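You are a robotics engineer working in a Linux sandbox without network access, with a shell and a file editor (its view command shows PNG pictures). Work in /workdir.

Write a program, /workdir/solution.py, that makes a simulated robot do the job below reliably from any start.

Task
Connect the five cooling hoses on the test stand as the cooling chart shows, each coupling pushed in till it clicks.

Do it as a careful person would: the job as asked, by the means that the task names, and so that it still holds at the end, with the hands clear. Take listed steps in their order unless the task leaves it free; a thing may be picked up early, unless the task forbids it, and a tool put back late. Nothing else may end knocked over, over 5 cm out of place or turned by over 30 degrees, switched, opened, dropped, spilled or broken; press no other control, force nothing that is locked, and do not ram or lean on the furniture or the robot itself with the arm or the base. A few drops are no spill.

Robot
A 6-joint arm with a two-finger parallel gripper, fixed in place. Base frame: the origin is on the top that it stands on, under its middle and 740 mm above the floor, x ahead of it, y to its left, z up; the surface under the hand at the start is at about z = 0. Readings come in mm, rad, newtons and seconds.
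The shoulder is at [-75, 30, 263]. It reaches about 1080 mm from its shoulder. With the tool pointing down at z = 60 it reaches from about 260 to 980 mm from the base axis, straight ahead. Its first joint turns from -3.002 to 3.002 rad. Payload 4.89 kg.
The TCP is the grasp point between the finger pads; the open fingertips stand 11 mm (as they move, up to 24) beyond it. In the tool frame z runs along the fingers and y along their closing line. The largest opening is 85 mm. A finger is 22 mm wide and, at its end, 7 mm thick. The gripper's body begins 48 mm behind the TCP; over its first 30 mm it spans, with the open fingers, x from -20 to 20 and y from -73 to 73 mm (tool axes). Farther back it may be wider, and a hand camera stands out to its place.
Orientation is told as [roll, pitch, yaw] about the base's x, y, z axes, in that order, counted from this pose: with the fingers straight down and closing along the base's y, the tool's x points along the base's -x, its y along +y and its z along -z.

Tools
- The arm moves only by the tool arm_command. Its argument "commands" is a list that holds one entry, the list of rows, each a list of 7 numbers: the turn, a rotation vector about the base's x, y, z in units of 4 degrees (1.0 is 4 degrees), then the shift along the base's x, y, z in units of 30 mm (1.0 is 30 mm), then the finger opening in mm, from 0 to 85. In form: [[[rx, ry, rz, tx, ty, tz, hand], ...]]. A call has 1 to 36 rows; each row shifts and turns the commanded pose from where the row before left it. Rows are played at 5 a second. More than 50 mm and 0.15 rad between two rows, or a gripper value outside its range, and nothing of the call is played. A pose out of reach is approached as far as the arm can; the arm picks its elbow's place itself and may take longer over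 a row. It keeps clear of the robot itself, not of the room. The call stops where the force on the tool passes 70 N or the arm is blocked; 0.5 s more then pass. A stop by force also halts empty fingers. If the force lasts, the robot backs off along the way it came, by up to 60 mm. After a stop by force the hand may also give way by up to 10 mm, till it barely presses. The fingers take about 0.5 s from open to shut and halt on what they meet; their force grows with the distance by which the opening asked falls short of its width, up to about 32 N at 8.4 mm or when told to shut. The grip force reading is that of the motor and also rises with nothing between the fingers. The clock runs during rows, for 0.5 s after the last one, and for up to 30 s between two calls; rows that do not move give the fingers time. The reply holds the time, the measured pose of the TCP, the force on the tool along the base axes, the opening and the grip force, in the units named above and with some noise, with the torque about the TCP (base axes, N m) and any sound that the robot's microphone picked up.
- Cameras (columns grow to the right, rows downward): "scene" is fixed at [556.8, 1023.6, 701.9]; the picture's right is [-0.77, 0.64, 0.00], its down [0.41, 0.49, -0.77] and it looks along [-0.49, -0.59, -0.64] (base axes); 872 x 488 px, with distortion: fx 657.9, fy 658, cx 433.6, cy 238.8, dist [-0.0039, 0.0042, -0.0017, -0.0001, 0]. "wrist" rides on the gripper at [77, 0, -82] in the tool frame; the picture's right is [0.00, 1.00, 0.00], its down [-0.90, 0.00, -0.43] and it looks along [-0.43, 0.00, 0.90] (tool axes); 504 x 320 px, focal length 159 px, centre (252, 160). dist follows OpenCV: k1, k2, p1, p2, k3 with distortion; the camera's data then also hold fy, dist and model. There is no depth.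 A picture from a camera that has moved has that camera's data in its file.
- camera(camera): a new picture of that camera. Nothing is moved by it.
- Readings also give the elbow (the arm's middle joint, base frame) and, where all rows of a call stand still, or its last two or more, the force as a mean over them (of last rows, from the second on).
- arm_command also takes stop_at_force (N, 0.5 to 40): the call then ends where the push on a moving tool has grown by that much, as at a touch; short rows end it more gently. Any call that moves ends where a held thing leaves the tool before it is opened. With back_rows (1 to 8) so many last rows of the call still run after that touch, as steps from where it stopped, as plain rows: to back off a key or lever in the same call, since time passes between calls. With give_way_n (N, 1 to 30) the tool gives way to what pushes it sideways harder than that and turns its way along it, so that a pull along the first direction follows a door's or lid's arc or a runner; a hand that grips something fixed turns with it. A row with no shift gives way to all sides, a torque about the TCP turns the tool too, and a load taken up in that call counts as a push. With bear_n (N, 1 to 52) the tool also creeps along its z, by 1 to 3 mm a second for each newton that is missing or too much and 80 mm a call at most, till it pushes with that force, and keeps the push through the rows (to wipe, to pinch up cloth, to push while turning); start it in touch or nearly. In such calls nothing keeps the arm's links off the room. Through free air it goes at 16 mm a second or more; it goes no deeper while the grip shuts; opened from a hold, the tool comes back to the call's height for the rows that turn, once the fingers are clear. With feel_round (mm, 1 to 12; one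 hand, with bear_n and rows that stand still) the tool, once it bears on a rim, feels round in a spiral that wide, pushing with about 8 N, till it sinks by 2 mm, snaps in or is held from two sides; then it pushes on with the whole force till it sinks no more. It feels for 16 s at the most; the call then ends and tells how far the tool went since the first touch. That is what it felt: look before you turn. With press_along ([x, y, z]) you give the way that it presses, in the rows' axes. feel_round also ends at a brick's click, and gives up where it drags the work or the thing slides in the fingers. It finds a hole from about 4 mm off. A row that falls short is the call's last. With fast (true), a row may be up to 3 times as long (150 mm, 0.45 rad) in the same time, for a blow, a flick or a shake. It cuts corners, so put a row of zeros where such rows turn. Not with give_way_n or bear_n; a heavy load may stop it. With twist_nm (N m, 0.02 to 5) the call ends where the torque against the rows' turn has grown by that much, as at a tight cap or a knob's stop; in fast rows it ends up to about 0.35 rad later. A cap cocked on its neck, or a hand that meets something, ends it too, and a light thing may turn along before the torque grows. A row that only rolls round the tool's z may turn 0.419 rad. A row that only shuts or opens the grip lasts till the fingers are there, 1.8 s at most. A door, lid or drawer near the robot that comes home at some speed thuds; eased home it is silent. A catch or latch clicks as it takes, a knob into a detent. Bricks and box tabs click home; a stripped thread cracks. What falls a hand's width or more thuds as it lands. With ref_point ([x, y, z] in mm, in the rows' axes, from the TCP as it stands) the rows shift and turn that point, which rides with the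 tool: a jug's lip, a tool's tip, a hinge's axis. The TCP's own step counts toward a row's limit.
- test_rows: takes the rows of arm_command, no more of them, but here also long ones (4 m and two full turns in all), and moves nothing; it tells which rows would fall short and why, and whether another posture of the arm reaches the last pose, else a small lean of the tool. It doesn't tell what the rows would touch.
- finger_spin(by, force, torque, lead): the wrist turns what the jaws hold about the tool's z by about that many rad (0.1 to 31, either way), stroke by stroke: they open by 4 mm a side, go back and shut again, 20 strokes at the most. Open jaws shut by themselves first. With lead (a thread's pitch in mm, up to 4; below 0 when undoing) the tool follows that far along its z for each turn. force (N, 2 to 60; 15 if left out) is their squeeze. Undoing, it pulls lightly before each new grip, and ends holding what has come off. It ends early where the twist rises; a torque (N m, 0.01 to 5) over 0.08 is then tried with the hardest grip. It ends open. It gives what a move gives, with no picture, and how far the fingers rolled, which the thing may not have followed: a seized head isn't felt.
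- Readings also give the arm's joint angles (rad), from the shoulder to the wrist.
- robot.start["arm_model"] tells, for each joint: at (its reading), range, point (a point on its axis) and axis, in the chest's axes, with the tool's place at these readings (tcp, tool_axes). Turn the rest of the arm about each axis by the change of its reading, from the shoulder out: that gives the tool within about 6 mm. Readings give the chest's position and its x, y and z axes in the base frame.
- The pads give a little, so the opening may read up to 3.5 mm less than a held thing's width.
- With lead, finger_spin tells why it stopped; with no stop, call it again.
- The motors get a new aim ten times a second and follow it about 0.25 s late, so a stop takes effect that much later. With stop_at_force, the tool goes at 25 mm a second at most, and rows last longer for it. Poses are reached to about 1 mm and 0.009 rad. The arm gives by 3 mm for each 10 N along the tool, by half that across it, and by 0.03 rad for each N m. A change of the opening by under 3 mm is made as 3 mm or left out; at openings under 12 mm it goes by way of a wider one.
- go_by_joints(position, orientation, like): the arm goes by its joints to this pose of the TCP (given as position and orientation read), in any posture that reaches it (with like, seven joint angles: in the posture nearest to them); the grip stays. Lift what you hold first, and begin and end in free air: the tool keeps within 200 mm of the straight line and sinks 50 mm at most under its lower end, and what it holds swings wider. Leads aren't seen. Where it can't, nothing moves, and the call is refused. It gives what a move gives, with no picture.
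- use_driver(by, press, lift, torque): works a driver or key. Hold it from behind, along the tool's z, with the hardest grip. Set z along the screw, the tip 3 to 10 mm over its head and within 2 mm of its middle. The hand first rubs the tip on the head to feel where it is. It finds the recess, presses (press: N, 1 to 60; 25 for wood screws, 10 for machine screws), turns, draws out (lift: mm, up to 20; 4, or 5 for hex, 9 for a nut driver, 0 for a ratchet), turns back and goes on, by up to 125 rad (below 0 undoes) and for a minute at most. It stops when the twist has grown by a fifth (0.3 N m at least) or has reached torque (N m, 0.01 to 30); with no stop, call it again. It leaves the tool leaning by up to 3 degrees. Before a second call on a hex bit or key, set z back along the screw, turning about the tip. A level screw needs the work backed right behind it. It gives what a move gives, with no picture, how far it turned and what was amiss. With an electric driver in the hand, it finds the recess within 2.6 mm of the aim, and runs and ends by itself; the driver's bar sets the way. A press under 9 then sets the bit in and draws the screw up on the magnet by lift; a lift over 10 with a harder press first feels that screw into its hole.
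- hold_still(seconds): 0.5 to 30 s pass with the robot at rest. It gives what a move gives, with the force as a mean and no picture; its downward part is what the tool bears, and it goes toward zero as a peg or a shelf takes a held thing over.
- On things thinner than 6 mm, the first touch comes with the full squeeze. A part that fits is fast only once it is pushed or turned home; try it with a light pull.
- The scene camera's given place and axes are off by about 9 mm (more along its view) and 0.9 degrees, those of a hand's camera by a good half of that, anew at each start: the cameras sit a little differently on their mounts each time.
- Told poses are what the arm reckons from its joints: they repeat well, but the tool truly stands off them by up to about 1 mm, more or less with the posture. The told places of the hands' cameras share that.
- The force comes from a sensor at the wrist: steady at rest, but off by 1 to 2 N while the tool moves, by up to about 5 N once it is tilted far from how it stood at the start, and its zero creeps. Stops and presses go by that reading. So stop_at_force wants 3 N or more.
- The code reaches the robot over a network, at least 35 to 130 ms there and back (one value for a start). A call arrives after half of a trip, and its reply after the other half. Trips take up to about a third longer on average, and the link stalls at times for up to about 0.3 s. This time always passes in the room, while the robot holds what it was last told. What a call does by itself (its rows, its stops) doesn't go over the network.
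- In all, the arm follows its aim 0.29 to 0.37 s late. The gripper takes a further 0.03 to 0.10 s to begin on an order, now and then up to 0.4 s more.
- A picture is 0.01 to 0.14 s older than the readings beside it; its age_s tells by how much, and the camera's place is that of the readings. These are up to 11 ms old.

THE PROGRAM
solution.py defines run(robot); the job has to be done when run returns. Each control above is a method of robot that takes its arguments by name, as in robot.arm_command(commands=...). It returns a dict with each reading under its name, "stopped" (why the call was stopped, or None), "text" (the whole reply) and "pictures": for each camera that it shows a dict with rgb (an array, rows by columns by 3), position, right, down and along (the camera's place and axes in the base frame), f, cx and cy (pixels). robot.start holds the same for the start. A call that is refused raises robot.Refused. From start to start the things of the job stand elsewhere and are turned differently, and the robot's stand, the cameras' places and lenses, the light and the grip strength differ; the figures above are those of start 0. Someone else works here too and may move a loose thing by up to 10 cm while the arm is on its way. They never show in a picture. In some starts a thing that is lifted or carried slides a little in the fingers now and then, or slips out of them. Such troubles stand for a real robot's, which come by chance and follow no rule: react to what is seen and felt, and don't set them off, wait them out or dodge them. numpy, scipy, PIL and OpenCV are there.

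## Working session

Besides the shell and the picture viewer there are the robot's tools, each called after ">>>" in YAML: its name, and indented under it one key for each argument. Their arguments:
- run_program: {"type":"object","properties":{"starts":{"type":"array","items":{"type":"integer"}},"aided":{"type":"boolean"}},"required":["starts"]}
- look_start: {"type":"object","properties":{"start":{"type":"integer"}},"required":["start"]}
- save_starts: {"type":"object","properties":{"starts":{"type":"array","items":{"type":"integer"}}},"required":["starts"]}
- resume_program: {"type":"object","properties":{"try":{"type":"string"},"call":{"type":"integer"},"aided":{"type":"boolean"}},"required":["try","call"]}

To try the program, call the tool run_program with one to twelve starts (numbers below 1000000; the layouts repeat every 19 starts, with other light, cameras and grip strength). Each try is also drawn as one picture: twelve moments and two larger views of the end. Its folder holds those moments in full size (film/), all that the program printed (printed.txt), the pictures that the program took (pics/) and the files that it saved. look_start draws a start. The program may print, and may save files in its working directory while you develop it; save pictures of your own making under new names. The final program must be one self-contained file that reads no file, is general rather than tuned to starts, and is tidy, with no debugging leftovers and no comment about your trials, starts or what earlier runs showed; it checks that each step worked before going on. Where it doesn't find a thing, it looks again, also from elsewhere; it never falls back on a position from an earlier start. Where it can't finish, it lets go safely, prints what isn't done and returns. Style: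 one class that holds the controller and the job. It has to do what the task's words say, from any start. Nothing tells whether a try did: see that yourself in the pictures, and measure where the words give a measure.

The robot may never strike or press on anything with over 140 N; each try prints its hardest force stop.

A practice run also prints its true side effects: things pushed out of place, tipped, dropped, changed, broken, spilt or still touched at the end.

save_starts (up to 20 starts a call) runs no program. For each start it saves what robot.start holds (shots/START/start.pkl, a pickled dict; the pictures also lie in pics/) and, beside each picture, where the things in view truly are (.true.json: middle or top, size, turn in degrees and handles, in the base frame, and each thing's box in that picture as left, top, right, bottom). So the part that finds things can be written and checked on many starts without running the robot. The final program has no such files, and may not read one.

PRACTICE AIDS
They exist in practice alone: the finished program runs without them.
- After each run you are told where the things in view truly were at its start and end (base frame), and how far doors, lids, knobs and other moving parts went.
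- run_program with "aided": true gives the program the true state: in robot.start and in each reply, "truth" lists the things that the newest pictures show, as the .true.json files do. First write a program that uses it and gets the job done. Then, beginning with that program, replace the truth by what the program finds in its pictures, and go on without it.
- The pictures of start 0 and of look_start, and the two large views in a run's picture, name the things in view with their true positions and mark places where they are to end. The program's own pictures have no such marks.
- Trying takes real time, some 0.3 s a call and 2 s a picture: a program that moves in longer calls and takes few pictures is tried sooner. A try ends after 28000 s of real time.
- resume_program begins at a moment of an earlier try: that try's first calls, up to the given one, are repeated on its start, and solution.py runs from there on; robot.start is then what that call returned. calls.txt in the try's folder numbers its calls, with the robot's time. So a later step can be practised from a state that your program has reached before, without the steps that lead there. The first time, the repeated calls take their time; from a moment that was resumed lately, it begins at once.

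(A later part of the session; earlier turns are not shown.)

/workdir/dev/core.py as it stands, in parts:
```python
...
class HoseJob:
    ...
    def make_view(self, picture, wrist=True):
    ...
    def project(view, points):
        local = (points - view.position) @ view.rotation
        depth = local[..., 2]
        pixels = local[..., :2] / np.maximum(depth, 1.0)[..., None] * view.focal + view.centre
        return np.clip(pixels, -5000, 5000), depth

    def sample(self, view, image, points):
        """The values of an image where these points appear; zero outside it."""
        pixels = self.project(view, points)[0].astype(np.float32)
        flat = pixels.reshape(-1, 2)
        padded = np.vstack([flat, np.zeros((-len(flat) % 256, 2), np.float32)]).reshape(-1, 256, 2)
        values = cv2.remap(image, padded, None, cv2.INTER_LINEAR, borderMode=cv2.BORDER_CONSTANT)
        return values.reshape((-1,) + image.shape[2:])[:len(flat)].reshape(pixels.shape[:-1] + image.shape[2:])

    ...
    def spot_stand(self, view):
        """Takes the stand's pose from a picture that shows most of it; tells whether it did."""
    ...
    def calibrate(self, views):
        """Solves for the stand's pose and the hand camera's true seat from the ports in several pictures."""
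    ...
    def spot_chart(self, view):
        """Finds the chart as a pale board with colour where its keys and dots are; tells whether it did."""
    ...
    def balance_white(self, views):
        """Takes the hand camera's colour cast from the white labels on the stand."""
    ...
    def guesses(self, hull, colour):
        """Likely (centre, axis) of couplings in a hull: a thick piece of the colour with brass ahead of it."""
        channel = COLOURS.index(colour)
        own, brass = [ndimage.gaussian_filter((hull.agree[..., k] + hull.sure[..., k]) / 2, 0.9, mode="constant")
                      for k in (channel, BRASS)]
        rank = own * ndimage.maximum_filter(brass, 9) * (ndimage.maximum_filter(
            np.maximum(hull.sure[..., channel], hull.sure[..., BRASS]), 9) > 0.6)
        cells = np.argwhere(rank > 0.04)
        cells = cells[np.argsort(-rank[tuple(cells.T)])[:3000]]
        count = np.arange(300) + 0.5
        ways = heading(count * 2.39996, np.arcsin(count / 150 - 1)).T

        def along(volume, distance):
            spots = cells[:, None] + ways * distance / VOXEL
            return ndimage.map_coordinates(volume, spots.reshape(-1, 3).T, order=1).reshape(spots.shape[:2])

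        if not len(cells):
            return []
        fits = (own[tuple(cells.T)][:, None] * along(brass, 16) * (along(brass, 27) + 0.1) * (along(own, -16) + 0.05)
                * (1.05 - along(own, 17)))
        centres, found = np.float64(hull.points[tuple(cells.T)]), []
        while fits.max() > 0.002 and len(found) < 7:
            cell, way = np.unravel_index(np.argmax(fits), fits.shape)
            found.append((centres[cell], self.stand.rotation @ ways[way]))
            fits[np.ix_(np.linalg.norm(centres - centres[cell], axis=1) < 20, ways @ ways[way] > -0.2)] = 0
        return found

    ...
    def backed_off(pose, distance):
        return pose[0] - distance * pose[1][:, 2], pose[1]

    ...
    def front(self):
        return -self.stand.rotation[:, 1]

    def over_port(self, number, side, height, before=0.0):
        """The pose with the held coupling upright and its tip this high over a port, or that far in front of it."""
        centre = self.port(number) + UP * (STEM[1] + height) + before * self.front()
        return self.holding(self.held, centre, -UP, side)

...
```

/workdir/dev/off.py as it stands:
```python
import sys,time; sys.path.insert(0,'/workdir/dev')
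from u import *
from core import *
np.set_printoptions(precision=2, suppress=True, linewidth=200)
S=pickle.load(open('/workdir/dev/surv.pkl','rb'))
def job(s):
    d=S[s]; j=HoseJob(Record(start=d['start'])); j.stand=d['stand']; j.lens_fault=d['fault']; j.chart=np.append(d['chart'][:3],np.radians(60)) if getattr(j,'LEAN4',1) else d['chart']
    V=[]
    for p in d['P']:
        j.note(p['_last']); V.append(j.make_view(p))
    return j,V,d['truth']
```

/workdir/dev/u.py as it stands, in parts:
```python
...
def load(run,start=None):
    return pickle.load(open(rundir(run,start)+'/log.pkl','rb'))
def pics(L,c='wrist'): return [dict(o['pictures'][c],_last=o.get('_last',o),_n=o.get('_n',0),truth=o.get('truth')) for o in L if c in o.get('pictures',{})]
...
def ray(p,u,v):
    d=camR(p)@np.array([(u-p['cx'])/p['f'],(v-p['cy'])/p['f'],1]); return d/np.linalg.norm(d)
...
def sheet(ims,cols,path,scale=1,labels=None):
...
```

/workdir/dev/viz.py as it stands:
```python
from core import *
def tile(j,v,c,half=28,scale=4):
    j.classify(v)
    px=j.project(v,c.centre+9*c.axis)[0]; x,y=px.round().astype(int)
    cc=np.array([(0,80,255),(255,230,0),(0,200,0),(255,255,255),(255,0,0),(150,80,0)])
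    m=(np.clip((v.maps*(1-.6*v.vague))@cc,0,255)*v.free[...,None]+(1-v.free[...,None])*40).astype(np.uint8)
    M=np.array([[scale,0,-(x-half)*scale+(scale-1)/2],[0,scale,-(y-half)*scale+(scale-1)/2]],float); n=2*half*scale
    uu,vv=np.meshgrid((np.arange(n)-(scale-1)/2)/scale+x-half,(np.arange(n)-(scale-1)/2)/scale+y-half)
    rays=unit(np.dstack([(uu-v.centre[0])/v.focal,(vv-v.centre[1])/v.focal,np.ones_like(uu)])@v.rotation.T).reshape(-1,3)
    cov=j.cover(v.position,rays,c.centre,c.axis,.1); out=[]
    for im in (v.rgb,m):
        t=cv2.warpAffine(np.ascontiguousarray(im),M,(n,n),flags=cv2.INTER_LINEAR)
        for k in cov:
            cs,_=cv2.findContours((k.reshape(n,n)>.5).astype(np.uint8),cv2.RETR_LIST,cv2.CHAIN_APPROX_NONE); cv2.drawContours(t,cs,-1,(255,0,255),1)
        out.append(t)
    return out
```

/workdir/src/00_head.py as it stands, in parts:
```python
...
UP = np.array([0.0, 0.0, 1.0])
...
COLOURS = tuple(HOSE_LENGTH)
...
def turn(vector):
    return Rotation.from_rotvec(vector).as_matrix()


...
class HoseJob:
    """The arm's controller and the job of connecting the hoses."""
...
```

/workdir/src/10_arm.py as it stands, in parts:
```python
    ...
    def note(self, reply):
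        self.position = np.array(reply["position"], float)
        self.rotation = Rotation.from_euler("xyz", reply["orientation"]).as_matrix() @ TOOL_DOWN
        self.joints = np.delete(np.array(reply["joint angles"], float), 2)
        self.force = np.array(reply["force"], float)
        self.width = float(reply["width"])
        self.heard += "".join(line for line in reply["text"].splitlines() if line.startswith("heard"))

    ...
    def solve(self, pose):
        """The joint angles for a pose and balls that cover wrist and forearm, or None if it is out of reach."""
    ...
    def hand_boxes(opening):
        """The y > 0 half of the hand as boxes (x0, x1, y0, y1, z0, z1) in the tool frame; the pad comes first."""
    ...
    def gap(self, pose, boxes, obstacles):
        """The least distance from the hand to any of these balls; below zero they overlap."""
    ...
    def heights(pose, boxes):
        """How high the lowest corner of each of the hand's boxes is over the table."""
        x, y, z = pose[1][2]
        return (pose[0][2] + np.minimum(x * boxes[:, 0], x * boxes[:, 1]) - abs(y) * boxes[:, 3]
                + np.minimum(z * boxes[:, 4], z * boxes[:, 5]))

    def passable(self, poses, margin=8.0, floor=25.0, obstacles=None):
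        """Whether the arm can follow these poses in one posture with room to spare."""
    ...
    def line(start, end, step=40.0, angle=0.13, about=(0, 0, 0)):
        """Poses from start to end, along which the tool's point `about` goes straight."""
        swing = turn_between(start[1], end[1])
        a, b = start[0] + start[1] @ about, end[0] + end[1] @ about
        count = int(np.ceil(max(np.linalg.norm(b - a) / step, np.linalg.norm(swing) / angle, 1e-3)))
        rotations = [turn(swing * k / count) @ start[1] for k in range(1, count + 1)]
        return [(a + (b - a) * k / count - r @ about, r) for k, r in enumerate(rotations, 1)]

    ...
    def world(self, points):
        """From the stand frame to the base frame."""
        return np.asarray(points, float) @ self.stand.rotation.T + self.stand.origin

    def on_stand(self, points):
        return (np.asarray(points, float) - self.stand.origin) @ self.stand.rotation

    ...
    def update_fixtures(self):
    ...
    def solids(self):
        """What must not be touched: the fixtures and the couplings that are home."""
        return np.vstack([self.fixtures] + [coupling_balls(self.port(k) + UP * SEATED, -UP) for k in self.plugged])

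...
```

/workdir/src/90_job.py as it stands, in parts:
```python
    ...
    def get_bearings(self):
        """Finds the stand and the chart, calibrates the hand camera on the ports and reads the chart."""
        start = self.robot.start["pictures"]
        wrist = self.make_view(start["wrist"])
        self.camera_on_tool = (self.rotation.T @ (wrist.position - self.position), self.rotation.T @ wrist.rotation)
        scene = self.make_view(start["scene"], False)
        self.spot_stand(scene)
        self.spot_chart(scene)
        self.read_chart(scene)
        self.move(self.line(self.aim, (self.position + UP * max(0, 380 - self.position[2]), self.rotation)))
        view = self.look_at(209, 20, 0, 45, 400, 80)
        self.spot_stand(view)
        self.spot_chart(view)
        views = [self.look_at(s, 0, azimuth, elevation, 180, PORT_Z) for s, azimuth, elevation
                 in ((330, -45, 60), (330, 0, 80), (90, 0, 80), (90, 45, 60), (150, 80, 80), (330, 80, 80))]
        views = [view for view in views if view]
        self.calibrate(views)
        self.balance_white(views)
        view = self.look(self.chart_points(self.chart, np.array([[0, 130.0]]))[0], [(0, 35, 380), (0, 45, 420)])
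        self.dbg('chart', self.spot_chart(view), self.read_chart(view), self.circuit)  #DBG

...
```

View /workdir/runs/009_start5/film.png

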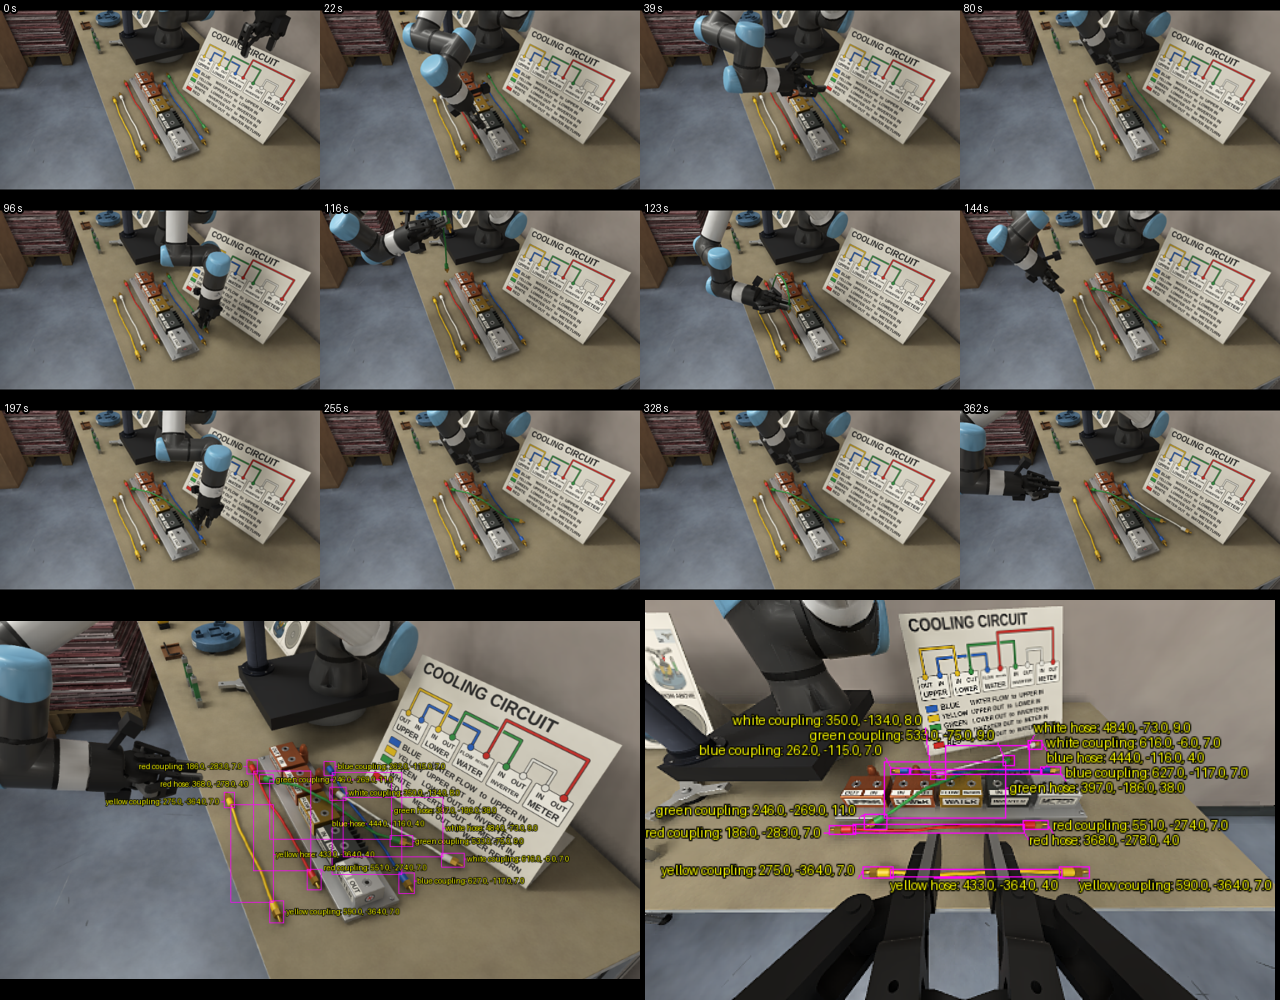

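```bash
cd /workdir; cat > dev/d2.py <<'E'
from off import *
# top views of the scene picture in the stand frame
ims=[]
for s in (0,6,9,2):
    j,V,T=job(s); j.update_fixtures()
    sc=j.make_view(S[s]['start']['pictures']['scene'],False)
    ss,tt=np.meshgrid(np.arange(-700,1000,3.),np.arange(700,-400,-3.))
    P=j.world(np.dstack([ss,tt,0*ss]))
    im=np.ascontiguousarray(j.sample(sc,sc.rgb,P))
    for t in range(-300,700,100):
        cv2.line(im,(0,(700-t)//3),(im.shape[1],(700-t)//3),(0,255,255),1); cv2.putText(im,str(t),(2,(700-t)//3),0,.4,(0,255,255))
    for q in range(-600,1000,200):
        cv2.putText(im,str(q),((q+700)//3,im.shape[0]-4),0,.4,(0,255,255))
    ims.append(im); print(s,j.stand.origin,np.degrees(j.stand.yaw),j.on_stand(j.arm.shoulder),vars(j.arm))
sheet(ims,2,'v/top.png',labels=(0,6,9,2))
j,V,T=job(9); j.update_fixtures()
for slant,depth in ((86,4.5),(80,3.2),(74,2.2)):
    a=np.radians(slant); axis=np.array([-np.sin(a),0,np.cos(a)])
    j.held=Record(colour='red',axis=axis,centre=np.array([-11,0,23.7-depth])-7.5*axis)
    for number in (0,1,4,9):
        for yaw in (-16,0,16):
            side=turn(UP*np.radians(yaw))@j.front()
            poses=[j.over_port(number,side,*pl) for pl in ((25,70),(8,0),(-13,0))]
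            room=min(j.gap(p,j.hand_boxes(27),j.solids()) for p in poses+[j.backed_off(poses[-1],40)])
            so=[j.solve(p) for p in poses]
            print(slant,number,yaw,'room %.1f'%room,[None if q is None else q[1][:,2].min().round() for q in so],j.heights(poses[-1],j.hand_boxes(16)).min().round(),so[-1] and so[-1][0],j.passable(poses,2,18,j.solids()))
E
cd dev; python3 d2.py 2>&1 | sed 's/np.float64//g' | cut -c1-250; ls ../v | head -50; ls v 2>/dev/null
```

```text
0 [281.66 565.81   0.  ] 225.02911962653 [557.02 243.14 263.  ] {'shoulder': array([ 60. ,  -0.1, 263. ]), 'side': (134.01175981608918), 'upper': (425.04404017704155), 'fore': (392.0132433668299), 'wrist': (99.9923667422283), 'hand': (242.08078), 'li
       [-1.66,  1.95],
       [ 0.03,  2.86],
       [-1.15,  4.76],
       [-2.97,  2.97],
       [-3.05,  3.05]])}
6 [281.88 566.45   0.  ] 225.05776915212448 [557.68 242.94 263.  ] {'shoulder': array([ 59.9,   0.1, 263. ]), 'side': (134.00321289822637), 'upper': (425.10864190272304), 'fore': (392.0199654564982), 'wrist': (99.98651017337836), 'hand': (242.10282),
       [-1.66,  1.95],
       [ 0.03,  2.86],
       [-1.15,  4.76],
       [-2.97,  2.97],
       [-3.05,  3.05]])}
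9 [ 201.   -201.48    0.  ] 0.00541716843206542 [-141.18  201.5   262.8 ] {'shoulder': array([ 59.8,   0. , 262.8]), 'side': (134.03967954507903), 'upper': (425.02703459857327), 'fore': (391.9430647556455), 'wrist': (99.97967774597701), 'hand': (242.
       [-1.66,  1.95],
       [ 0.03,  2.86],
       [-1.15,  4.76],
       [-2.97,  2.97],
       [-3.05,  3.05]])}
2 [ 200.65 -201.04    0.  ] -0.047675127778601986 [-140.82  200.83  263.1 ] {'shoulder': array([ 60. ,  -0.1, 263.1]), 'side': (134.05483476994078), 'upper': (425.0288710883231), 'fore': (392.0050867675311), 'wrist': (99.95181475242157), 'hand': (242
       [-1.66,  1.95],
       [ 0.03,  2.86],
       [-1.15,  4.76],
       [-2.97,  2.97],
       [-3.05,  3.05]])}
86 0 -16 room -3.9 [(103.0), (86.0), (65.0)] 24.0 [-1.72  0.79  2.02  1.31  1.44  0.01] False
86 0 0 room 10.0 [(103.0), (86.0), (65.0)] 24.0 [-1.56  0.82  1.94  1.26  1.56  0.  ] False
86 0 16 room 11.8 [(103.0), (86.0), (65.0)] 24.0 [-1.4   0.84  1.89  1.23  1.68 -0.01] False
86 1 -16 room 12.7 [(103.0), (86.0), (65.0)] 24.0 [-1.62  0.8   1.99  1.3   1.34  0.02] False
86 1 0 room 15.2 [(103.0), (86.0), (65.0)] 24.0 [-1.47  0.83  1.9   1.23  1.47  0.01] False
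86 1 16 room 12.7 [(103.0), (86.0), (65.0)] 24.0 [-1.32  0.86  1.83  1.18  1.6  -0.  ] False
86 4 -16 room 12.7 [(103.0), (86.0), (65.0)] 24.0 [-1.31  0.86  1.83  1.2   1.04  0.04] False
86 4 0 room 15.2 [(103.0), (86.0), (65.0)] 24.0 [-1.19  0.91  1.67  1.09  1.19  0.03] False
86 4 16 room 12.7 [(103.0), (86.0), (65.0)] 24.0 [-1.07  0.96  1.54  1.01  1.35  0.02] False
86 9 -16 room 12.7 [(103.0), (86.0), (65.0)] 24.0 [-0.95  1.05  1.33  0.92  0.67  0.09] False
86 9 0 room 15.2 [(103.0), (86.0), (65.0)] 24.0 [-0.88  1.17  1.05  0.74  0.88  0.06] False
86 9 16 room 15.2 [(103.0), (86.0), (65.0)] 24.0 [-0.79  1.31  0.75  0.57  1.08  0.04] False
80 0 -16 room -4.8 [(130.0), (113.0), (92.0)] 35.0 [-1.71  0.72  2.07  1.39  1.44  0.02] False
80 0 0 room 9.4 [(130.0), (113.0), (92.0)] 35.0 [-1.56  0.74  1.99  1.34  1.56  0.  ] True
80 0 16 room 11.8 [(130.0), (113.0), (92.0)] 35.0 [-1.4   0.76  1.94  1.31  1.68 -0.02] True
80 1 -16 room 14.9 [(130.0), (113.0), (92.0)] 35.0 [-1.62  0.73  2.04  1.38  1.34  0.04] True
80 1 0 room 15.0 [(130.0), (113.0), (92.0)] 35.0 [-1.47  0.76  1.95  1.31  1.47  0.02] True
80 1 16 room 14.9 [(130.0), (113.0), (92.0)] 35.0 [-1.32  0.78  1.88  1.27  1.6  -0.  ] True
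80 4 -16 room 14.9 [(130.0), (113.0), (92.0)] 35.0 [-1.31  0.79  1.88  1.3   1.04  0.1 ] True
80 4 0 room 15.0 [(130.0), (113.0), (92.0)] 35.0 [-1.19  0.84  1.73  1.19  1.19  0.07] True
80 4 16 room 14.9 [(130.0), (113.0), (92.0)] 35.0 [-1.07  0.9   1.6   1.1   1.35  0.04] True
80 9 -16 room 14.9 [(131.0), (114.0), (93.0)] 35.0 [-0.95  0.98  1.41  1.09  0.69  0.22] True
80 9 0 room 15.0 [(130.0), (114.0), (93.0)] 35.0 [-0.87  1.1   1.13  0.89  0.89  0.14] True
80 9 16 room 14.9 [(130.0), (113.0), (92.0)] 35.0 [-0.79  1.23  0.86  0.71  1.08  0.09] True
74 0 -16 room -6.6 [(158.0), (141.0), (120.0)] 47.0 [-1.71  0.64  2.12  1.47  1.44  0.04] False
74 0 0 room 6.8 [(158.0), (141.0), (120.0)] 47.0 [-1.55  0.67  2.04  1.42  1.56  0.  ] True
74 0 16 room 11.8 [(158.0), (141.0), (120.0)] 47.0 [-1.4   0.69  2.    1.39  1.68 -0.03] True
74 1 -16 room 14.9 [(158.0), (141.0), (120.0)] 47.0 [-1.62  0.65  2.1   1.46  1.35  0.07] True
74 1 0 room 14.9 [(158.0), (141.0), (120.0)] 47.0 [-1.46  0.69  2.    1.4   1.47  0.03] True
74 1 16 room 14.9 [(158.0), (141.0), (120.0)] 47.0 [-1.32  0.71  1.94  1.36  1.6  -0.01] True
74 4 -16 room 14.9 [(158.0), (141.0), (120.0)] 47.0 [-1.3   0.71  1.94  1.4   1.05  0.17] True
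74 4 0 room 14.9 [(158.0), (141.0), (120.0)] 47.0 [-1.18  0.78  1.78  1.29  1.2   0.11] True
74 4 16 room 14.9 [(158.0), (141.0), (120.0)] 47.0 [-1.06  0.83  1.66  1.2   1.35  0.06] True
74 9 -16 room 14.9 [(159.0), (142.0), (121.0)] 47.0 [-0.94  0.92  1.48  1.26  0.71  0.34] True
74 9 0 room 14.9 [(158.0), (141.0), (120.0)] 47.0 [-0.87  1.03  1.21  1.03  0.9   0.23] True
74 9 16 room 14.9 [(158.0), (141.0), (120.0)] 47.0 [-0.79  1.15  0.96  0.85  1.09  0.15] True
a.png
b.png
sc0.png
sc1.png
sc2.png
sc3.png
sc4.png
wr.png
```

View /workdir/dev/../v/top.png

```text
The path /workdir/dev/../v/top.png does not exist. Please provide a valid path.
```

```bash
cd /workdir; ls -la v/top.png dev/v 2>&1; ls dev
```

```text
ls: cannot access 'v/top.png': No such file or directory
ls: cannot access 'dev/v': No such file or directory
A.pkl
base.py
c1.py
c2.py
c3.py
c4.py
c5.pkl
c5.py
c6.pkl
c6.py
c7.py
cal0.py
cols.pkl
core.py
d1.py
d2.py
m1.py
m2.py
m3.py
mk.py
off.py
surv.pkl
t1.py
u.py
viz.py
wrap.py
```

```bash
cd /workdir; python3 dev/d2.py >/dev/null 2>&1; ls v/top.png
```

```text
v/top.png
```

View /workdir/v/top.png

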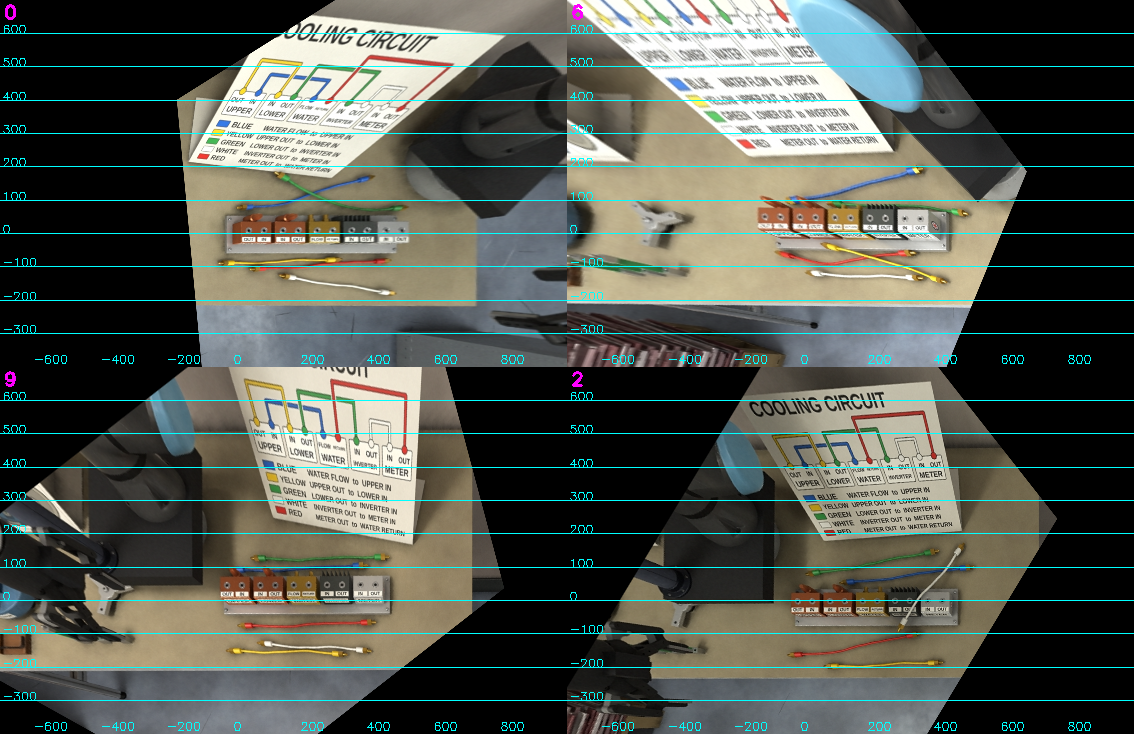

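```bash
cd /workdir; cat > dev/d3.py <<'E'
from off import *
j,V,T=job(0)
p=S[0]['start']['pictures']['scene']
for px in ((570,197),(860,175),(566,150)):
    d=ray(p,*px); X=p['position']+d*(-740-p['position'][2])/d[2]; print(px,j.on_stand(X))
ims=[S[s]['start']['pictures']['scene']['rgb'] for s in (1,3,4,7,10,12)]
sheet(ims,2,'v/a.png',scale=.7,labels=(1,3,4,7,10,12))
for s in S:
    st=S[s]['start']; j,V,T=job(s); print(s,j.on_stand(st['pictures']['scene']['position']).round(),j.on_stand(st['position']).round(),np.array(st['joint angles']), j.on_stand(j.arm.shoulder).round())
E
python3 dev/d3.py
```

```text
(570, 197) [1487.31 -448.04 -740.  ]
(860, 175) [ 1736.88 -1574.12  -740.  ]
(566, 150) [1812.68 -452.91 -740.  ]
0 [-518. -129.  702.] [ 176. -157.  348.] [1.35 0.13 0.   1.69 1.82 1.57 1.35] [557. 243. 263.]
10 [ 967. -112.  630.] [ -46. -334.  309.] [-1.64  0.14  0.    1.78  1.92  1.57 -1.64] [-141.  202.  263.]
2 [ 663. -337.  865.] [  39. -259.  358.] [-1.47 -0.02  0.    1.81  1.8   1.57 -1.47] [-141.  201.  263.]
4 [ 637. -470.  791.] [ 100. -361.  309.] [-1.38  0.29  0.    1.59  1.88  1.57 -1.38] [-142.  200.  263.]
6 [ 964. -430.  548.] [146.  68. 337.] [ 0.89 -0.12  0.    1.97  1.84  1.57  0.89] [558. 243. 263.]
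7 [ 776. -252.  854.] [258. 136. 278.] [-0.5  -0.18  0.    2.17  2.    1.57 -0.5 ] [-142.  201.  263.]
1 [-313. -299.  783.] [289. -33. 270.] [-0.78  0.04  0.    1.99  2.04  1.57 -0.78] [-141.  201.  263.]
11 [-424. -212.  646.] [248. 304. 339.] [-0.08 -0.24  0.    2.05  1.81  1.57 -0.08] [-141.  201.  263.]
12 [ 865. -414.  654.] [ 110. -356.  344.] [-1.37  0.27  0.    1.52  1.79  1.57 -1.37] [-141.  202.  263.]
13 [ 953. -216.  650.] [420. 326. 352.] [-0.02  0.18  0.    1.61  1.79  1.57 -0.02] [-141.  200.  263.]
14 [ 839. -321.  699.] [ 143. -177.  269.] [-1.21  0.01  0.    2.03  2.04  1.57 -1.22] [-142.  201.  263.]
15 [-375. -217.  739.] [239. 176. 292.] [-0.43 -0.27  0.    2.2   1.93  1.57 -0.43] [-140.  200.  263.]
16 [-262. -539.  732.] [ 250. -145.  356.] [-0.98  0.06  0.    1.75  1.8   1.57 -0.98] [-141.  201.  263.]
17 [ 908. -208.  724.] [419. 326. 353.] [-0.02  0.18  0.    1.61  1.79  1.57 -0.02] [-142.  201.  263.]
18 [ 548. -166.  971.] [ 186. -120.  350.] [-1.07 -0.1   0.    1.91  1.81  1.57 -1.07] [-141.  201.  263.]
3 [-246. -375.  809.] [ 254. -156.  289.] [-0.99  0.13  0.    1.84  1.97  1.57 -0.99] [-141.  201.  263.]
8 [ 962. -380.  330.] [393. 236. 301.] [-0.19  0.12  0.    1.82  1.94  1.57 -0.19] [-141.  202.  263.]
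9 [ 562. -511.  811.] [  -2. -233.  324.] [-1.56 -0.09  0.    1.97  1.88  1.57 -1.56] [-141.  201.  263.]
```

View /workdir/v/a.png

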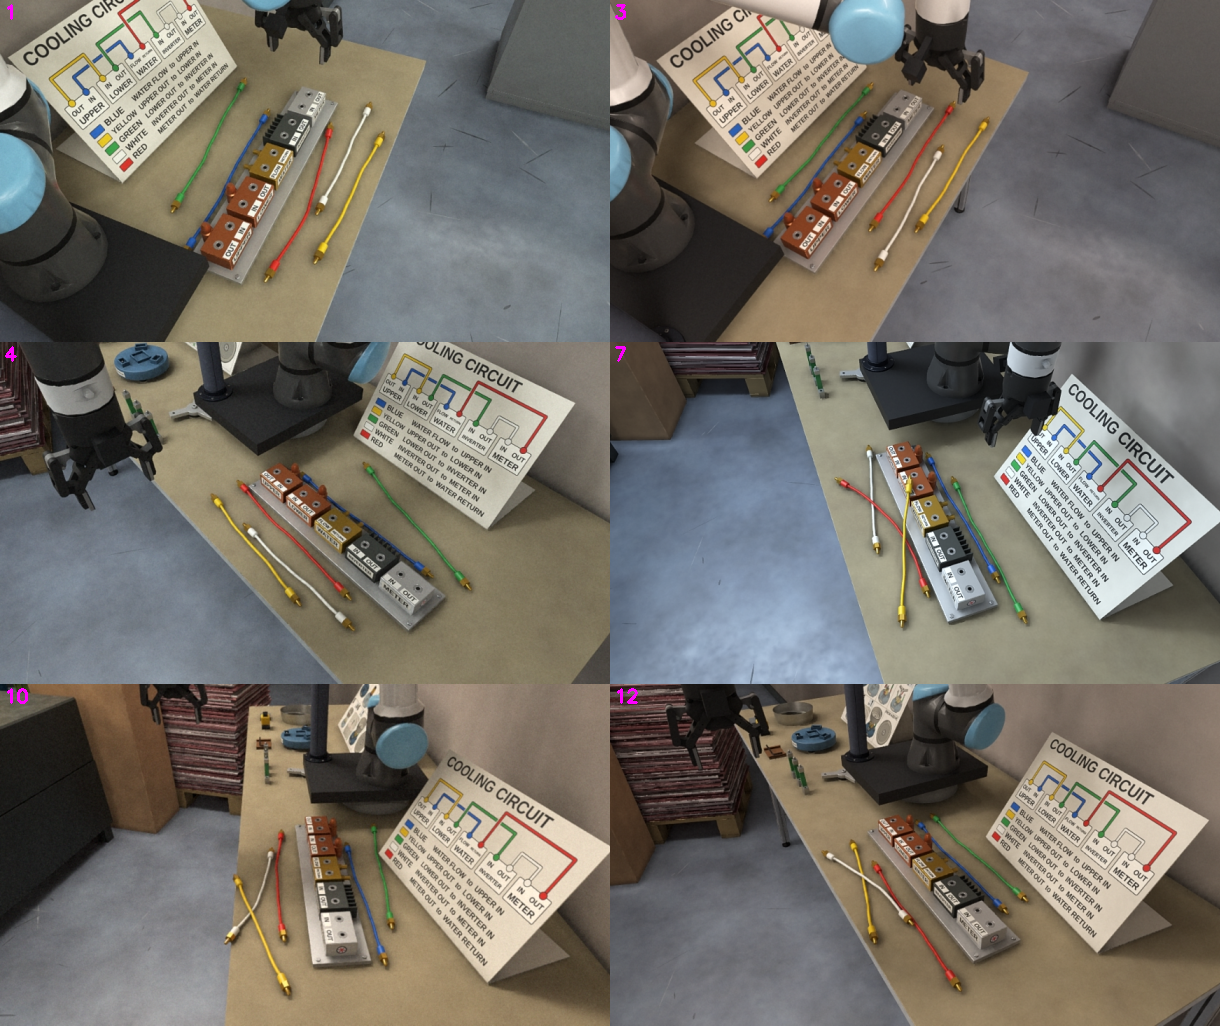

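```bash
cd /workdir; cat > dev/d4.py <<'E'
from off import *
from viz import tile
ims=[];lab=[]
for st,items in ((5,[(66,'green',86,4.5,6)]),(9,[(65,'green',86,3.2,6),(102,'green',74,8,3),(185,'red',86,3.2,9),(237,'red',80,6,9),(279,'red',80,8,5),(329,'white',86,4.5,8),(367,'white',80,8,7)])):
    j,V,T=job(9)
    L=load(9,st); j=HoseJob(Record(start=L[0])); 
    P=pics(L)
    wr=j.make_view(L[0]['pictures']['wrist'])
    sc=j.make_view(L[0]['pictures']['scene'],False); j.spot_stand(sc); j.spot_chart(sc)
    VV=[]
    for p in P[1:8]:
        j.note(p['_last']); VV.append(j.make_view(p))
    j.spot_stand(VV[0]); j.calibrate(VV[1:]); j.balance_white(VV[1:])
    for n,col,slant,depth,port in items:
        p=[p for p in P if p['_n']==n][0]; j.note(p['_last']); v=j.make_view(p)
        a=np.radians(slant); axis=np.array([-np.sin(a),0,np.cos(a)]); c=np.array([-11,0,23.7-depth])-7.5*axis
        t=tile(j,v,Record(centre=j.position+j.rotation@c,axis=j.rotation@axis),half=36,scale=4)
        px=j.project(v,j.position+j.rotation@c+9*j.rotation@axis)[0].round().astype(int)
        raw=cv2.resize(v.rgb[px[1]-36:px[1]+36,px[0]-36:px[0]+36],None,fx=4,fy=4,interpolation=cv2.INTER_CUBIC)
        ims+=[raw,t[0]]; lab+=[n,n]
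sheet(ims,4,'v/a.png',labels=lab)
E
python3 dev/d4.py
```

```text
(no output)
```

View /workdir/v/a.png

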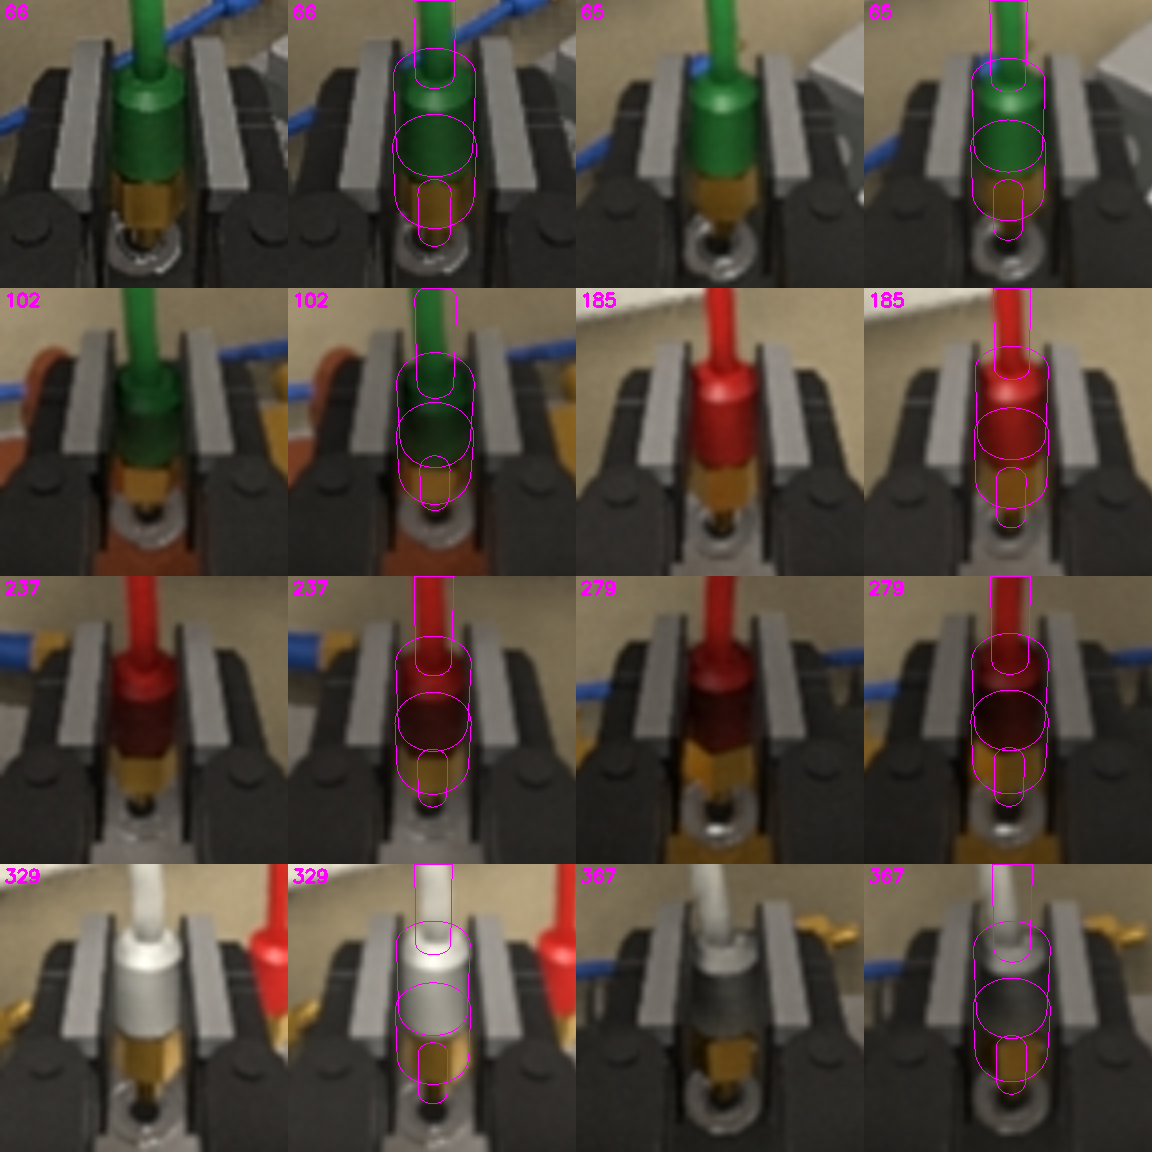

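View /workdir/runs/009_start9/film.png

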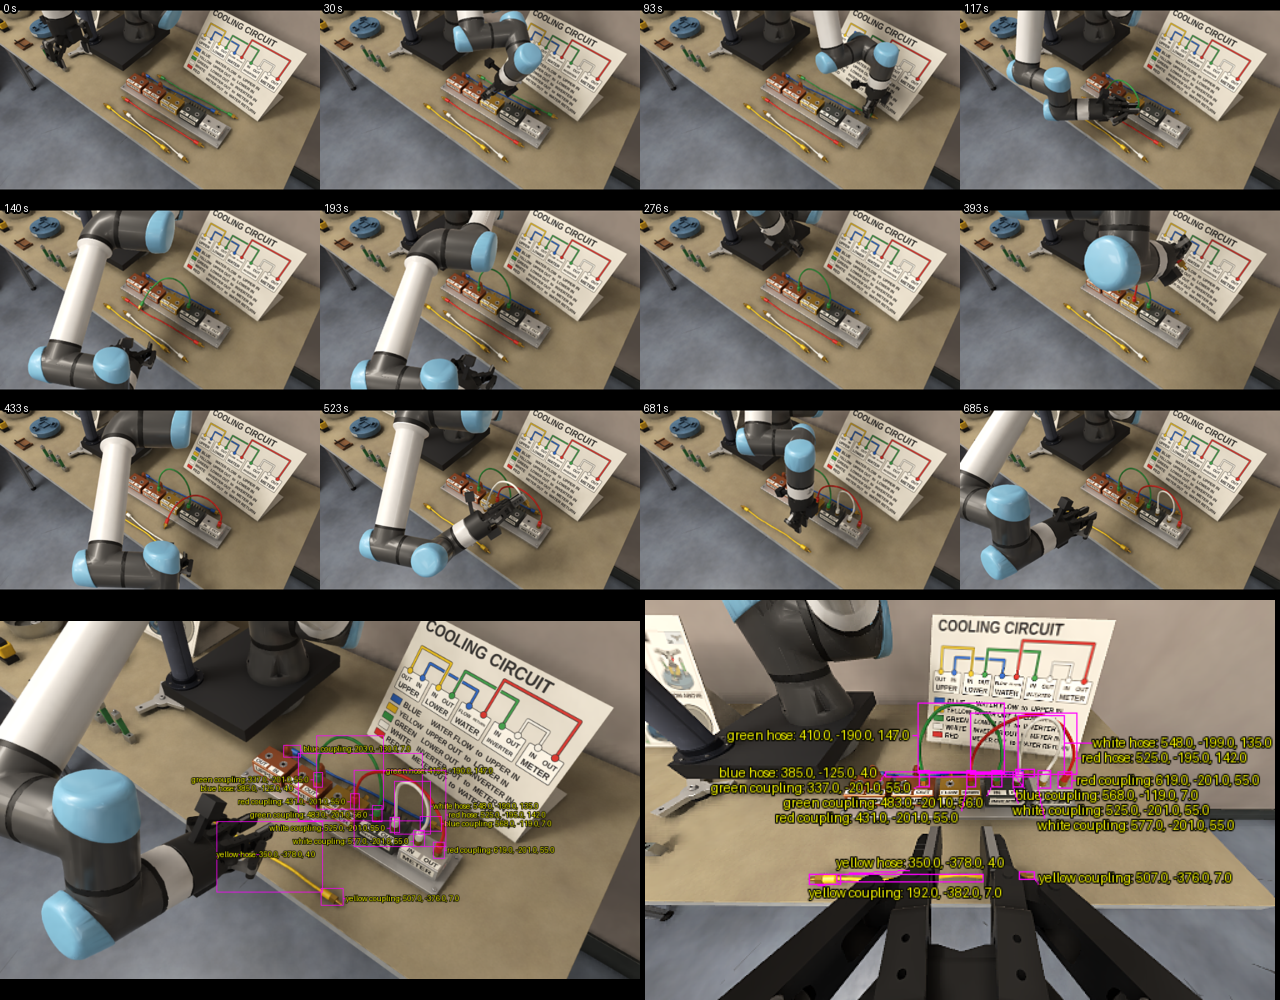

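```bash
cd /workdir; cat > dev/d5.py <<'E'
from off import *
for s in sorted(S):
    j,V,T=job(s)
    out=[]
    for col in COLOURS:
        e=[j.on_stand(t['centre']).round().astype(int).tolist() for t in T if t['name']==col+' coupling']
        out.append(col[0]+' '+' '.join('(%d,%d,%d)'%tuple(x) for x in sorted(e)))
    print(s,' | '.join(out),'chart',j.on_stand([*j.chart[:2],0])[:2].round(),np.degrees(j.chart[2]-j.stand.yaw).round())
print(T[0]); print([t['name'] for t in T])
E
python3 dev/d5.py
```

```text
0 b (17,76,7) (371,159,7) | y (-37,-88,7) (278,-78,7) | g (124,168,7) (467,73,7) | w (142,-128,7) (433,-175,7) | r (54,-105,7) (418,-82,7) chart [ 62. 184.] -7.0
1 b (-13,64,7) (352,81,7) | y (72,-164,7) (386,-184,7) | g (65,137,7) (428,179,7) | w (170,-127,7) (465,-130,7) | r (5,-97,7) (367,-71,7) chart [277. 247.] -6.0
2 b (119,73,7) (481,115,7) | y (74,-181,7) (388,-171,7) | g (15,101,7) (375,163,7) | w (299,-68,38) (460,171,9) | r (-37,-146,7) (322,-87,7) chart [254. 213.] 3.0
3 b (-24,73,7) (341,79,7) | y (153,-183,7) (468,-187,7) | g (69,119,7) (434,119,7) | w (44,-154,7) (338,-132,7) | r (111,-101,7) (476,-94,7) chart [291. 172.] -3.0
4 b (22,62,7) (387,67,7) | y (-51,-142,7) (263,-173,7) | g (102,201,7) (455,106,7) | w (70,-136,7) (365,-134,7) | r (-49,-69,7) (316,-92,7) chart [198. 263.] -1.0
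6 b (12,80,7) (365,172,7) | y (130,-58,17) (432,-145,7) | g (131,70,7) (495,50,7) | w (68,-130,7) (363,-139,7) | r (-19,-75,7) (341,-68,7) chart [ 84. 217.] 2.0
7 b (21,69,7) (386,76,7) | y (127,-24,57) (411,-141,7) | g (121,98,7) (486,87,7) | w (-56,-70,7) (231,-138,7) | r (24,-165,8) (368,-74,7) chart [342. 213.] 4.0
8 b (89,193,7) (436,84,7) | y (25,-180,7) (340,-179,7) | g (-5,80,7) (355,112,7) | w (68,-195,8) (357,-136,7) | r (-40,-162,7) (315,-81,7) chart [217. 182.] -9.0
9 b (2,71,7) (367,82,7) | y (-8,-167,7) (306,-178,7) | g (66,105,7) (431,107,7) | w (83,-145,7) (377,-167,7) | r (26,-93,7) (391,-85,7) chart [314. 184.] -11.0
10 b (79,69,7) (444,76,7) | y (193,-210,7) (493,-113,7) | g (-9,158,7) (353,114,7) | w (89,-129,7) (369,-214,7) | r (5,-100,7) (369,-110,7) chart [312. 196.] 14.0
11 b (-18,83,7) (347,82,7) | y (136,-155,9) (451,-168,7) | g (134,126,7) (497,86,7) | w (1,-184,7) (293,-142,7) | r (34,-129,7) (395,-77,7) chart [215. 217.] -16.0
12 b (-3,82,7) (362,77,7) | y (1,-113,7) (305,-194,7) | g (-13,134,7) (352,137,7) | w (11,-184,8) (296,-114,7) | r (108,-99,7) (473,-112,7) chart [338. 181.] -6.0
13 b (45,59,8) (409,81,7) | y (33,-187,7) (348,-170,7) | g (47,76,8) (408,119,7) | w (107,-134,7) (402,-136,7) | r (71,-88,7) (436,-72,7) chart [239. 192.] 25.0
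14 b (11,83,7) (353,193,7) | y (-38,-112,7) (274,-158,7) | g (126,131,7) (481,49,7) | w (65,-85,8) (354,-137,7) | r (34,-72,7) (398,-92,7) chart [217. 246.] -8.0
15 b (66,75,7) (431,81,7) | y (52,-171,7) (367,-163,7) | g (-35,92,7) (330,107,7) | w (159,-121,7) (453,-139,7) | r (-35,-129,7) (327,-76,7) chart [259. 227.] -10.0
16 b (129,137,7) (492,136,7) | y (-15,-154,7) (286,-68,7) | g (80,99,7) (444,72,7) | w (175,-168,7) (450,-67,7) | r (27,-76,7) (384,-142,8) chart [275. 160.] -4.0
17 b (11,79,7) (376,85,7) | y (17,-169,7) (332,-181,7) | g (9,164,7) (373,134,7) | w (145,-146,7) (439,-171,7) | r (54,-75,7) (416,-124,7) chart [226. 216.] 2.0
18 b (56,159,7) (412,79,7) | y (50,-171,7) (365,-187,7) | g (-15,69,7) (350,60,7) | w (-15,-157,7) (280,-142,7) | r (31,-113,7) (396,-116,7) chart [282. 212.] 4.0
{'name': 'blue coupling', 'centre': [258.0, -42.0, 7.0], 'size': [15.0, 17.0, 45.0], 'yaw': 173.0, 'tilt': 90, 'foot_top_z': [0.0, 15.0]}
['blue coupling', 'blue coupling', 'yellow coupling', 'yellow coupling', 'green coupling', 'green coupling', 'white coupling', 'white coupling', 'red coupling', 'red coupling']
```

```bash
cd /workdir; ls runs/008_start13 runs/008_start13/film; head -c 1500 runs/008_start13/printed.txt; head -20 runs/008_start13/calls.txt | cut -c1-200; cat > dev/d6.py <<'E'
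from u import *
for st in (13,17):
    L=load(8,st)
    for o in L[:8]:
        if 'position' in o: print(st,o['_call'],o['time'],o['position'],o['orientation'],o['force'],o.get('stopped'),[l for l in o['text'].splitlines() if 'heard' in l or 'leant' in l or 'touch' in l])
    print([t for t in L[0]['truth'] if 'coupling' not in t['name'] and 'hose' not in t['name']])
ims=[cv2.imread(f)[...,::-1] for f in sorted(glob.glob('/workdir/runs/008_start13/film/*'))[:4]]
sheet(ims,2,'v/a.png',scale=.7)
E
cd dev; python3 d6.py; cd ..; PYTHONPATH=dev python3 dev/d6.py >/dev/null
```

```text
runs/008_start13:
calls.txt
film
film.png
log.pkl
pics
printed.txt
solution.py

runs/008_start13/film:
00_0s.png
01_8s.png
02_14s.png
03_14s.png
04_19s.png
05_25s.png
06_30s.png
07_36s.png
08_41s.png
09_41s.png
10_47s.png
11_47s.png
True 0.7457734942436218 [ 200.32 -209.31    0.  ] 0.008726646259971648
True 1.7232301010113953 [388.98   0.34   0.23]
True 0.7868985533714294 [ 200.11 -205.28    0.  ] 0.0
[False, False, False, False, False, False, False]
True (43, np.float64(0.10725887693601521)) [ 201.06 -200.32    0.  ] -0.0011727023581827067 45.3832745210317 [ 2.88 -2.2  -4.67  0.01 -0.    0.  ]
False 0.7135027513882184 [388.98   0.34   0.23]
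False {}
1 4.4 s arm_command
2 4.5 s test_rows
3 8.4 s arm_command
4 8.5 s camera
5 11.5 s test_rows
6 14.2 s arm_command
7 14.3 s camera
8 14.4 s test_rows
9 16.9 s arm_command
10 17.0 s camera
11 17.1 s test_rows
12 19.4 s arm_command
13 19.5 s camera
14 19.6 s test_rows
15 22.1 s arm_command
16 22.2 s camera
17 22.4 s test_rows
18 24.9 s arm_command
19 24.9 s camera
20 25.1 s test_rows
13 start 0.0 [621.8, 125.1, 352.1] [0.002, 0.0, 0.0] [0.0, 0.0, 0.0] None []
13 arm_command 4.4 [621.6, 125.0, 360.3] [0.002, -0.002, 0.0] [0.7, 0.2, -0.3] None []
13 arm_command 8.4 [410.1, -345.8, 218.7] [0.0, 0.822, -1.564] [0.6, -0.4, 1.0] None []
13 arm_command 14.2 [471.2, -263.5, 89.2] [0.007, 0.818, -2.351] [-0.2, -1.2, 0.2] None []
[{'name': 'cooling chart', 'centre': [374.0, 96.0, 133.0], 'size': [420.0, 193.0, 265.0], 'yaw': 13.0, 'tilt': 0, 'foot_top_z': [0.0, 265.0]}]
17 start 0.0 [621.3, 125.0, 352.8] [0.0, 0.0, 0.0] [0.0, 0.0, 0.0] None []
17 arm_command 5.7 [621.4, 125.1, 360.1] [0.0, 0.0, 0.0] [0.0, -0.5, -0.6] None []
17 arm_command 9.3 [441.5, -330.1, 219.4] [-0.001, 0.822, -1.583] [-0.2, 1.1, 1.6] None ['the upper arm leant on something, up to 4 N']
17 arm_command 15.2 [483.5, -263.3, 90.1] [0.004, 0.819, -2.351] [-0.2, -1.2, 0.2] None []
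[{'name': 'cooling chart', 'centre': [410.0, 114.0, 133.0], 'size': [420.0, 193.0, 265.0], 'yaw': 2.0, 'tilt': 0, 'foot_top_z': [0.0, 265.0]}]Traceback (most recent call last):
  File "/workdir/dev/d6.py", line 1, in <module>
    from u import *
  File "/workdir/dev/u.py", line 1, in <module>
    import pickle,cv2,numpy as np,json,glob,os
ModuleNotFoundError: No module named 'cv2'
```

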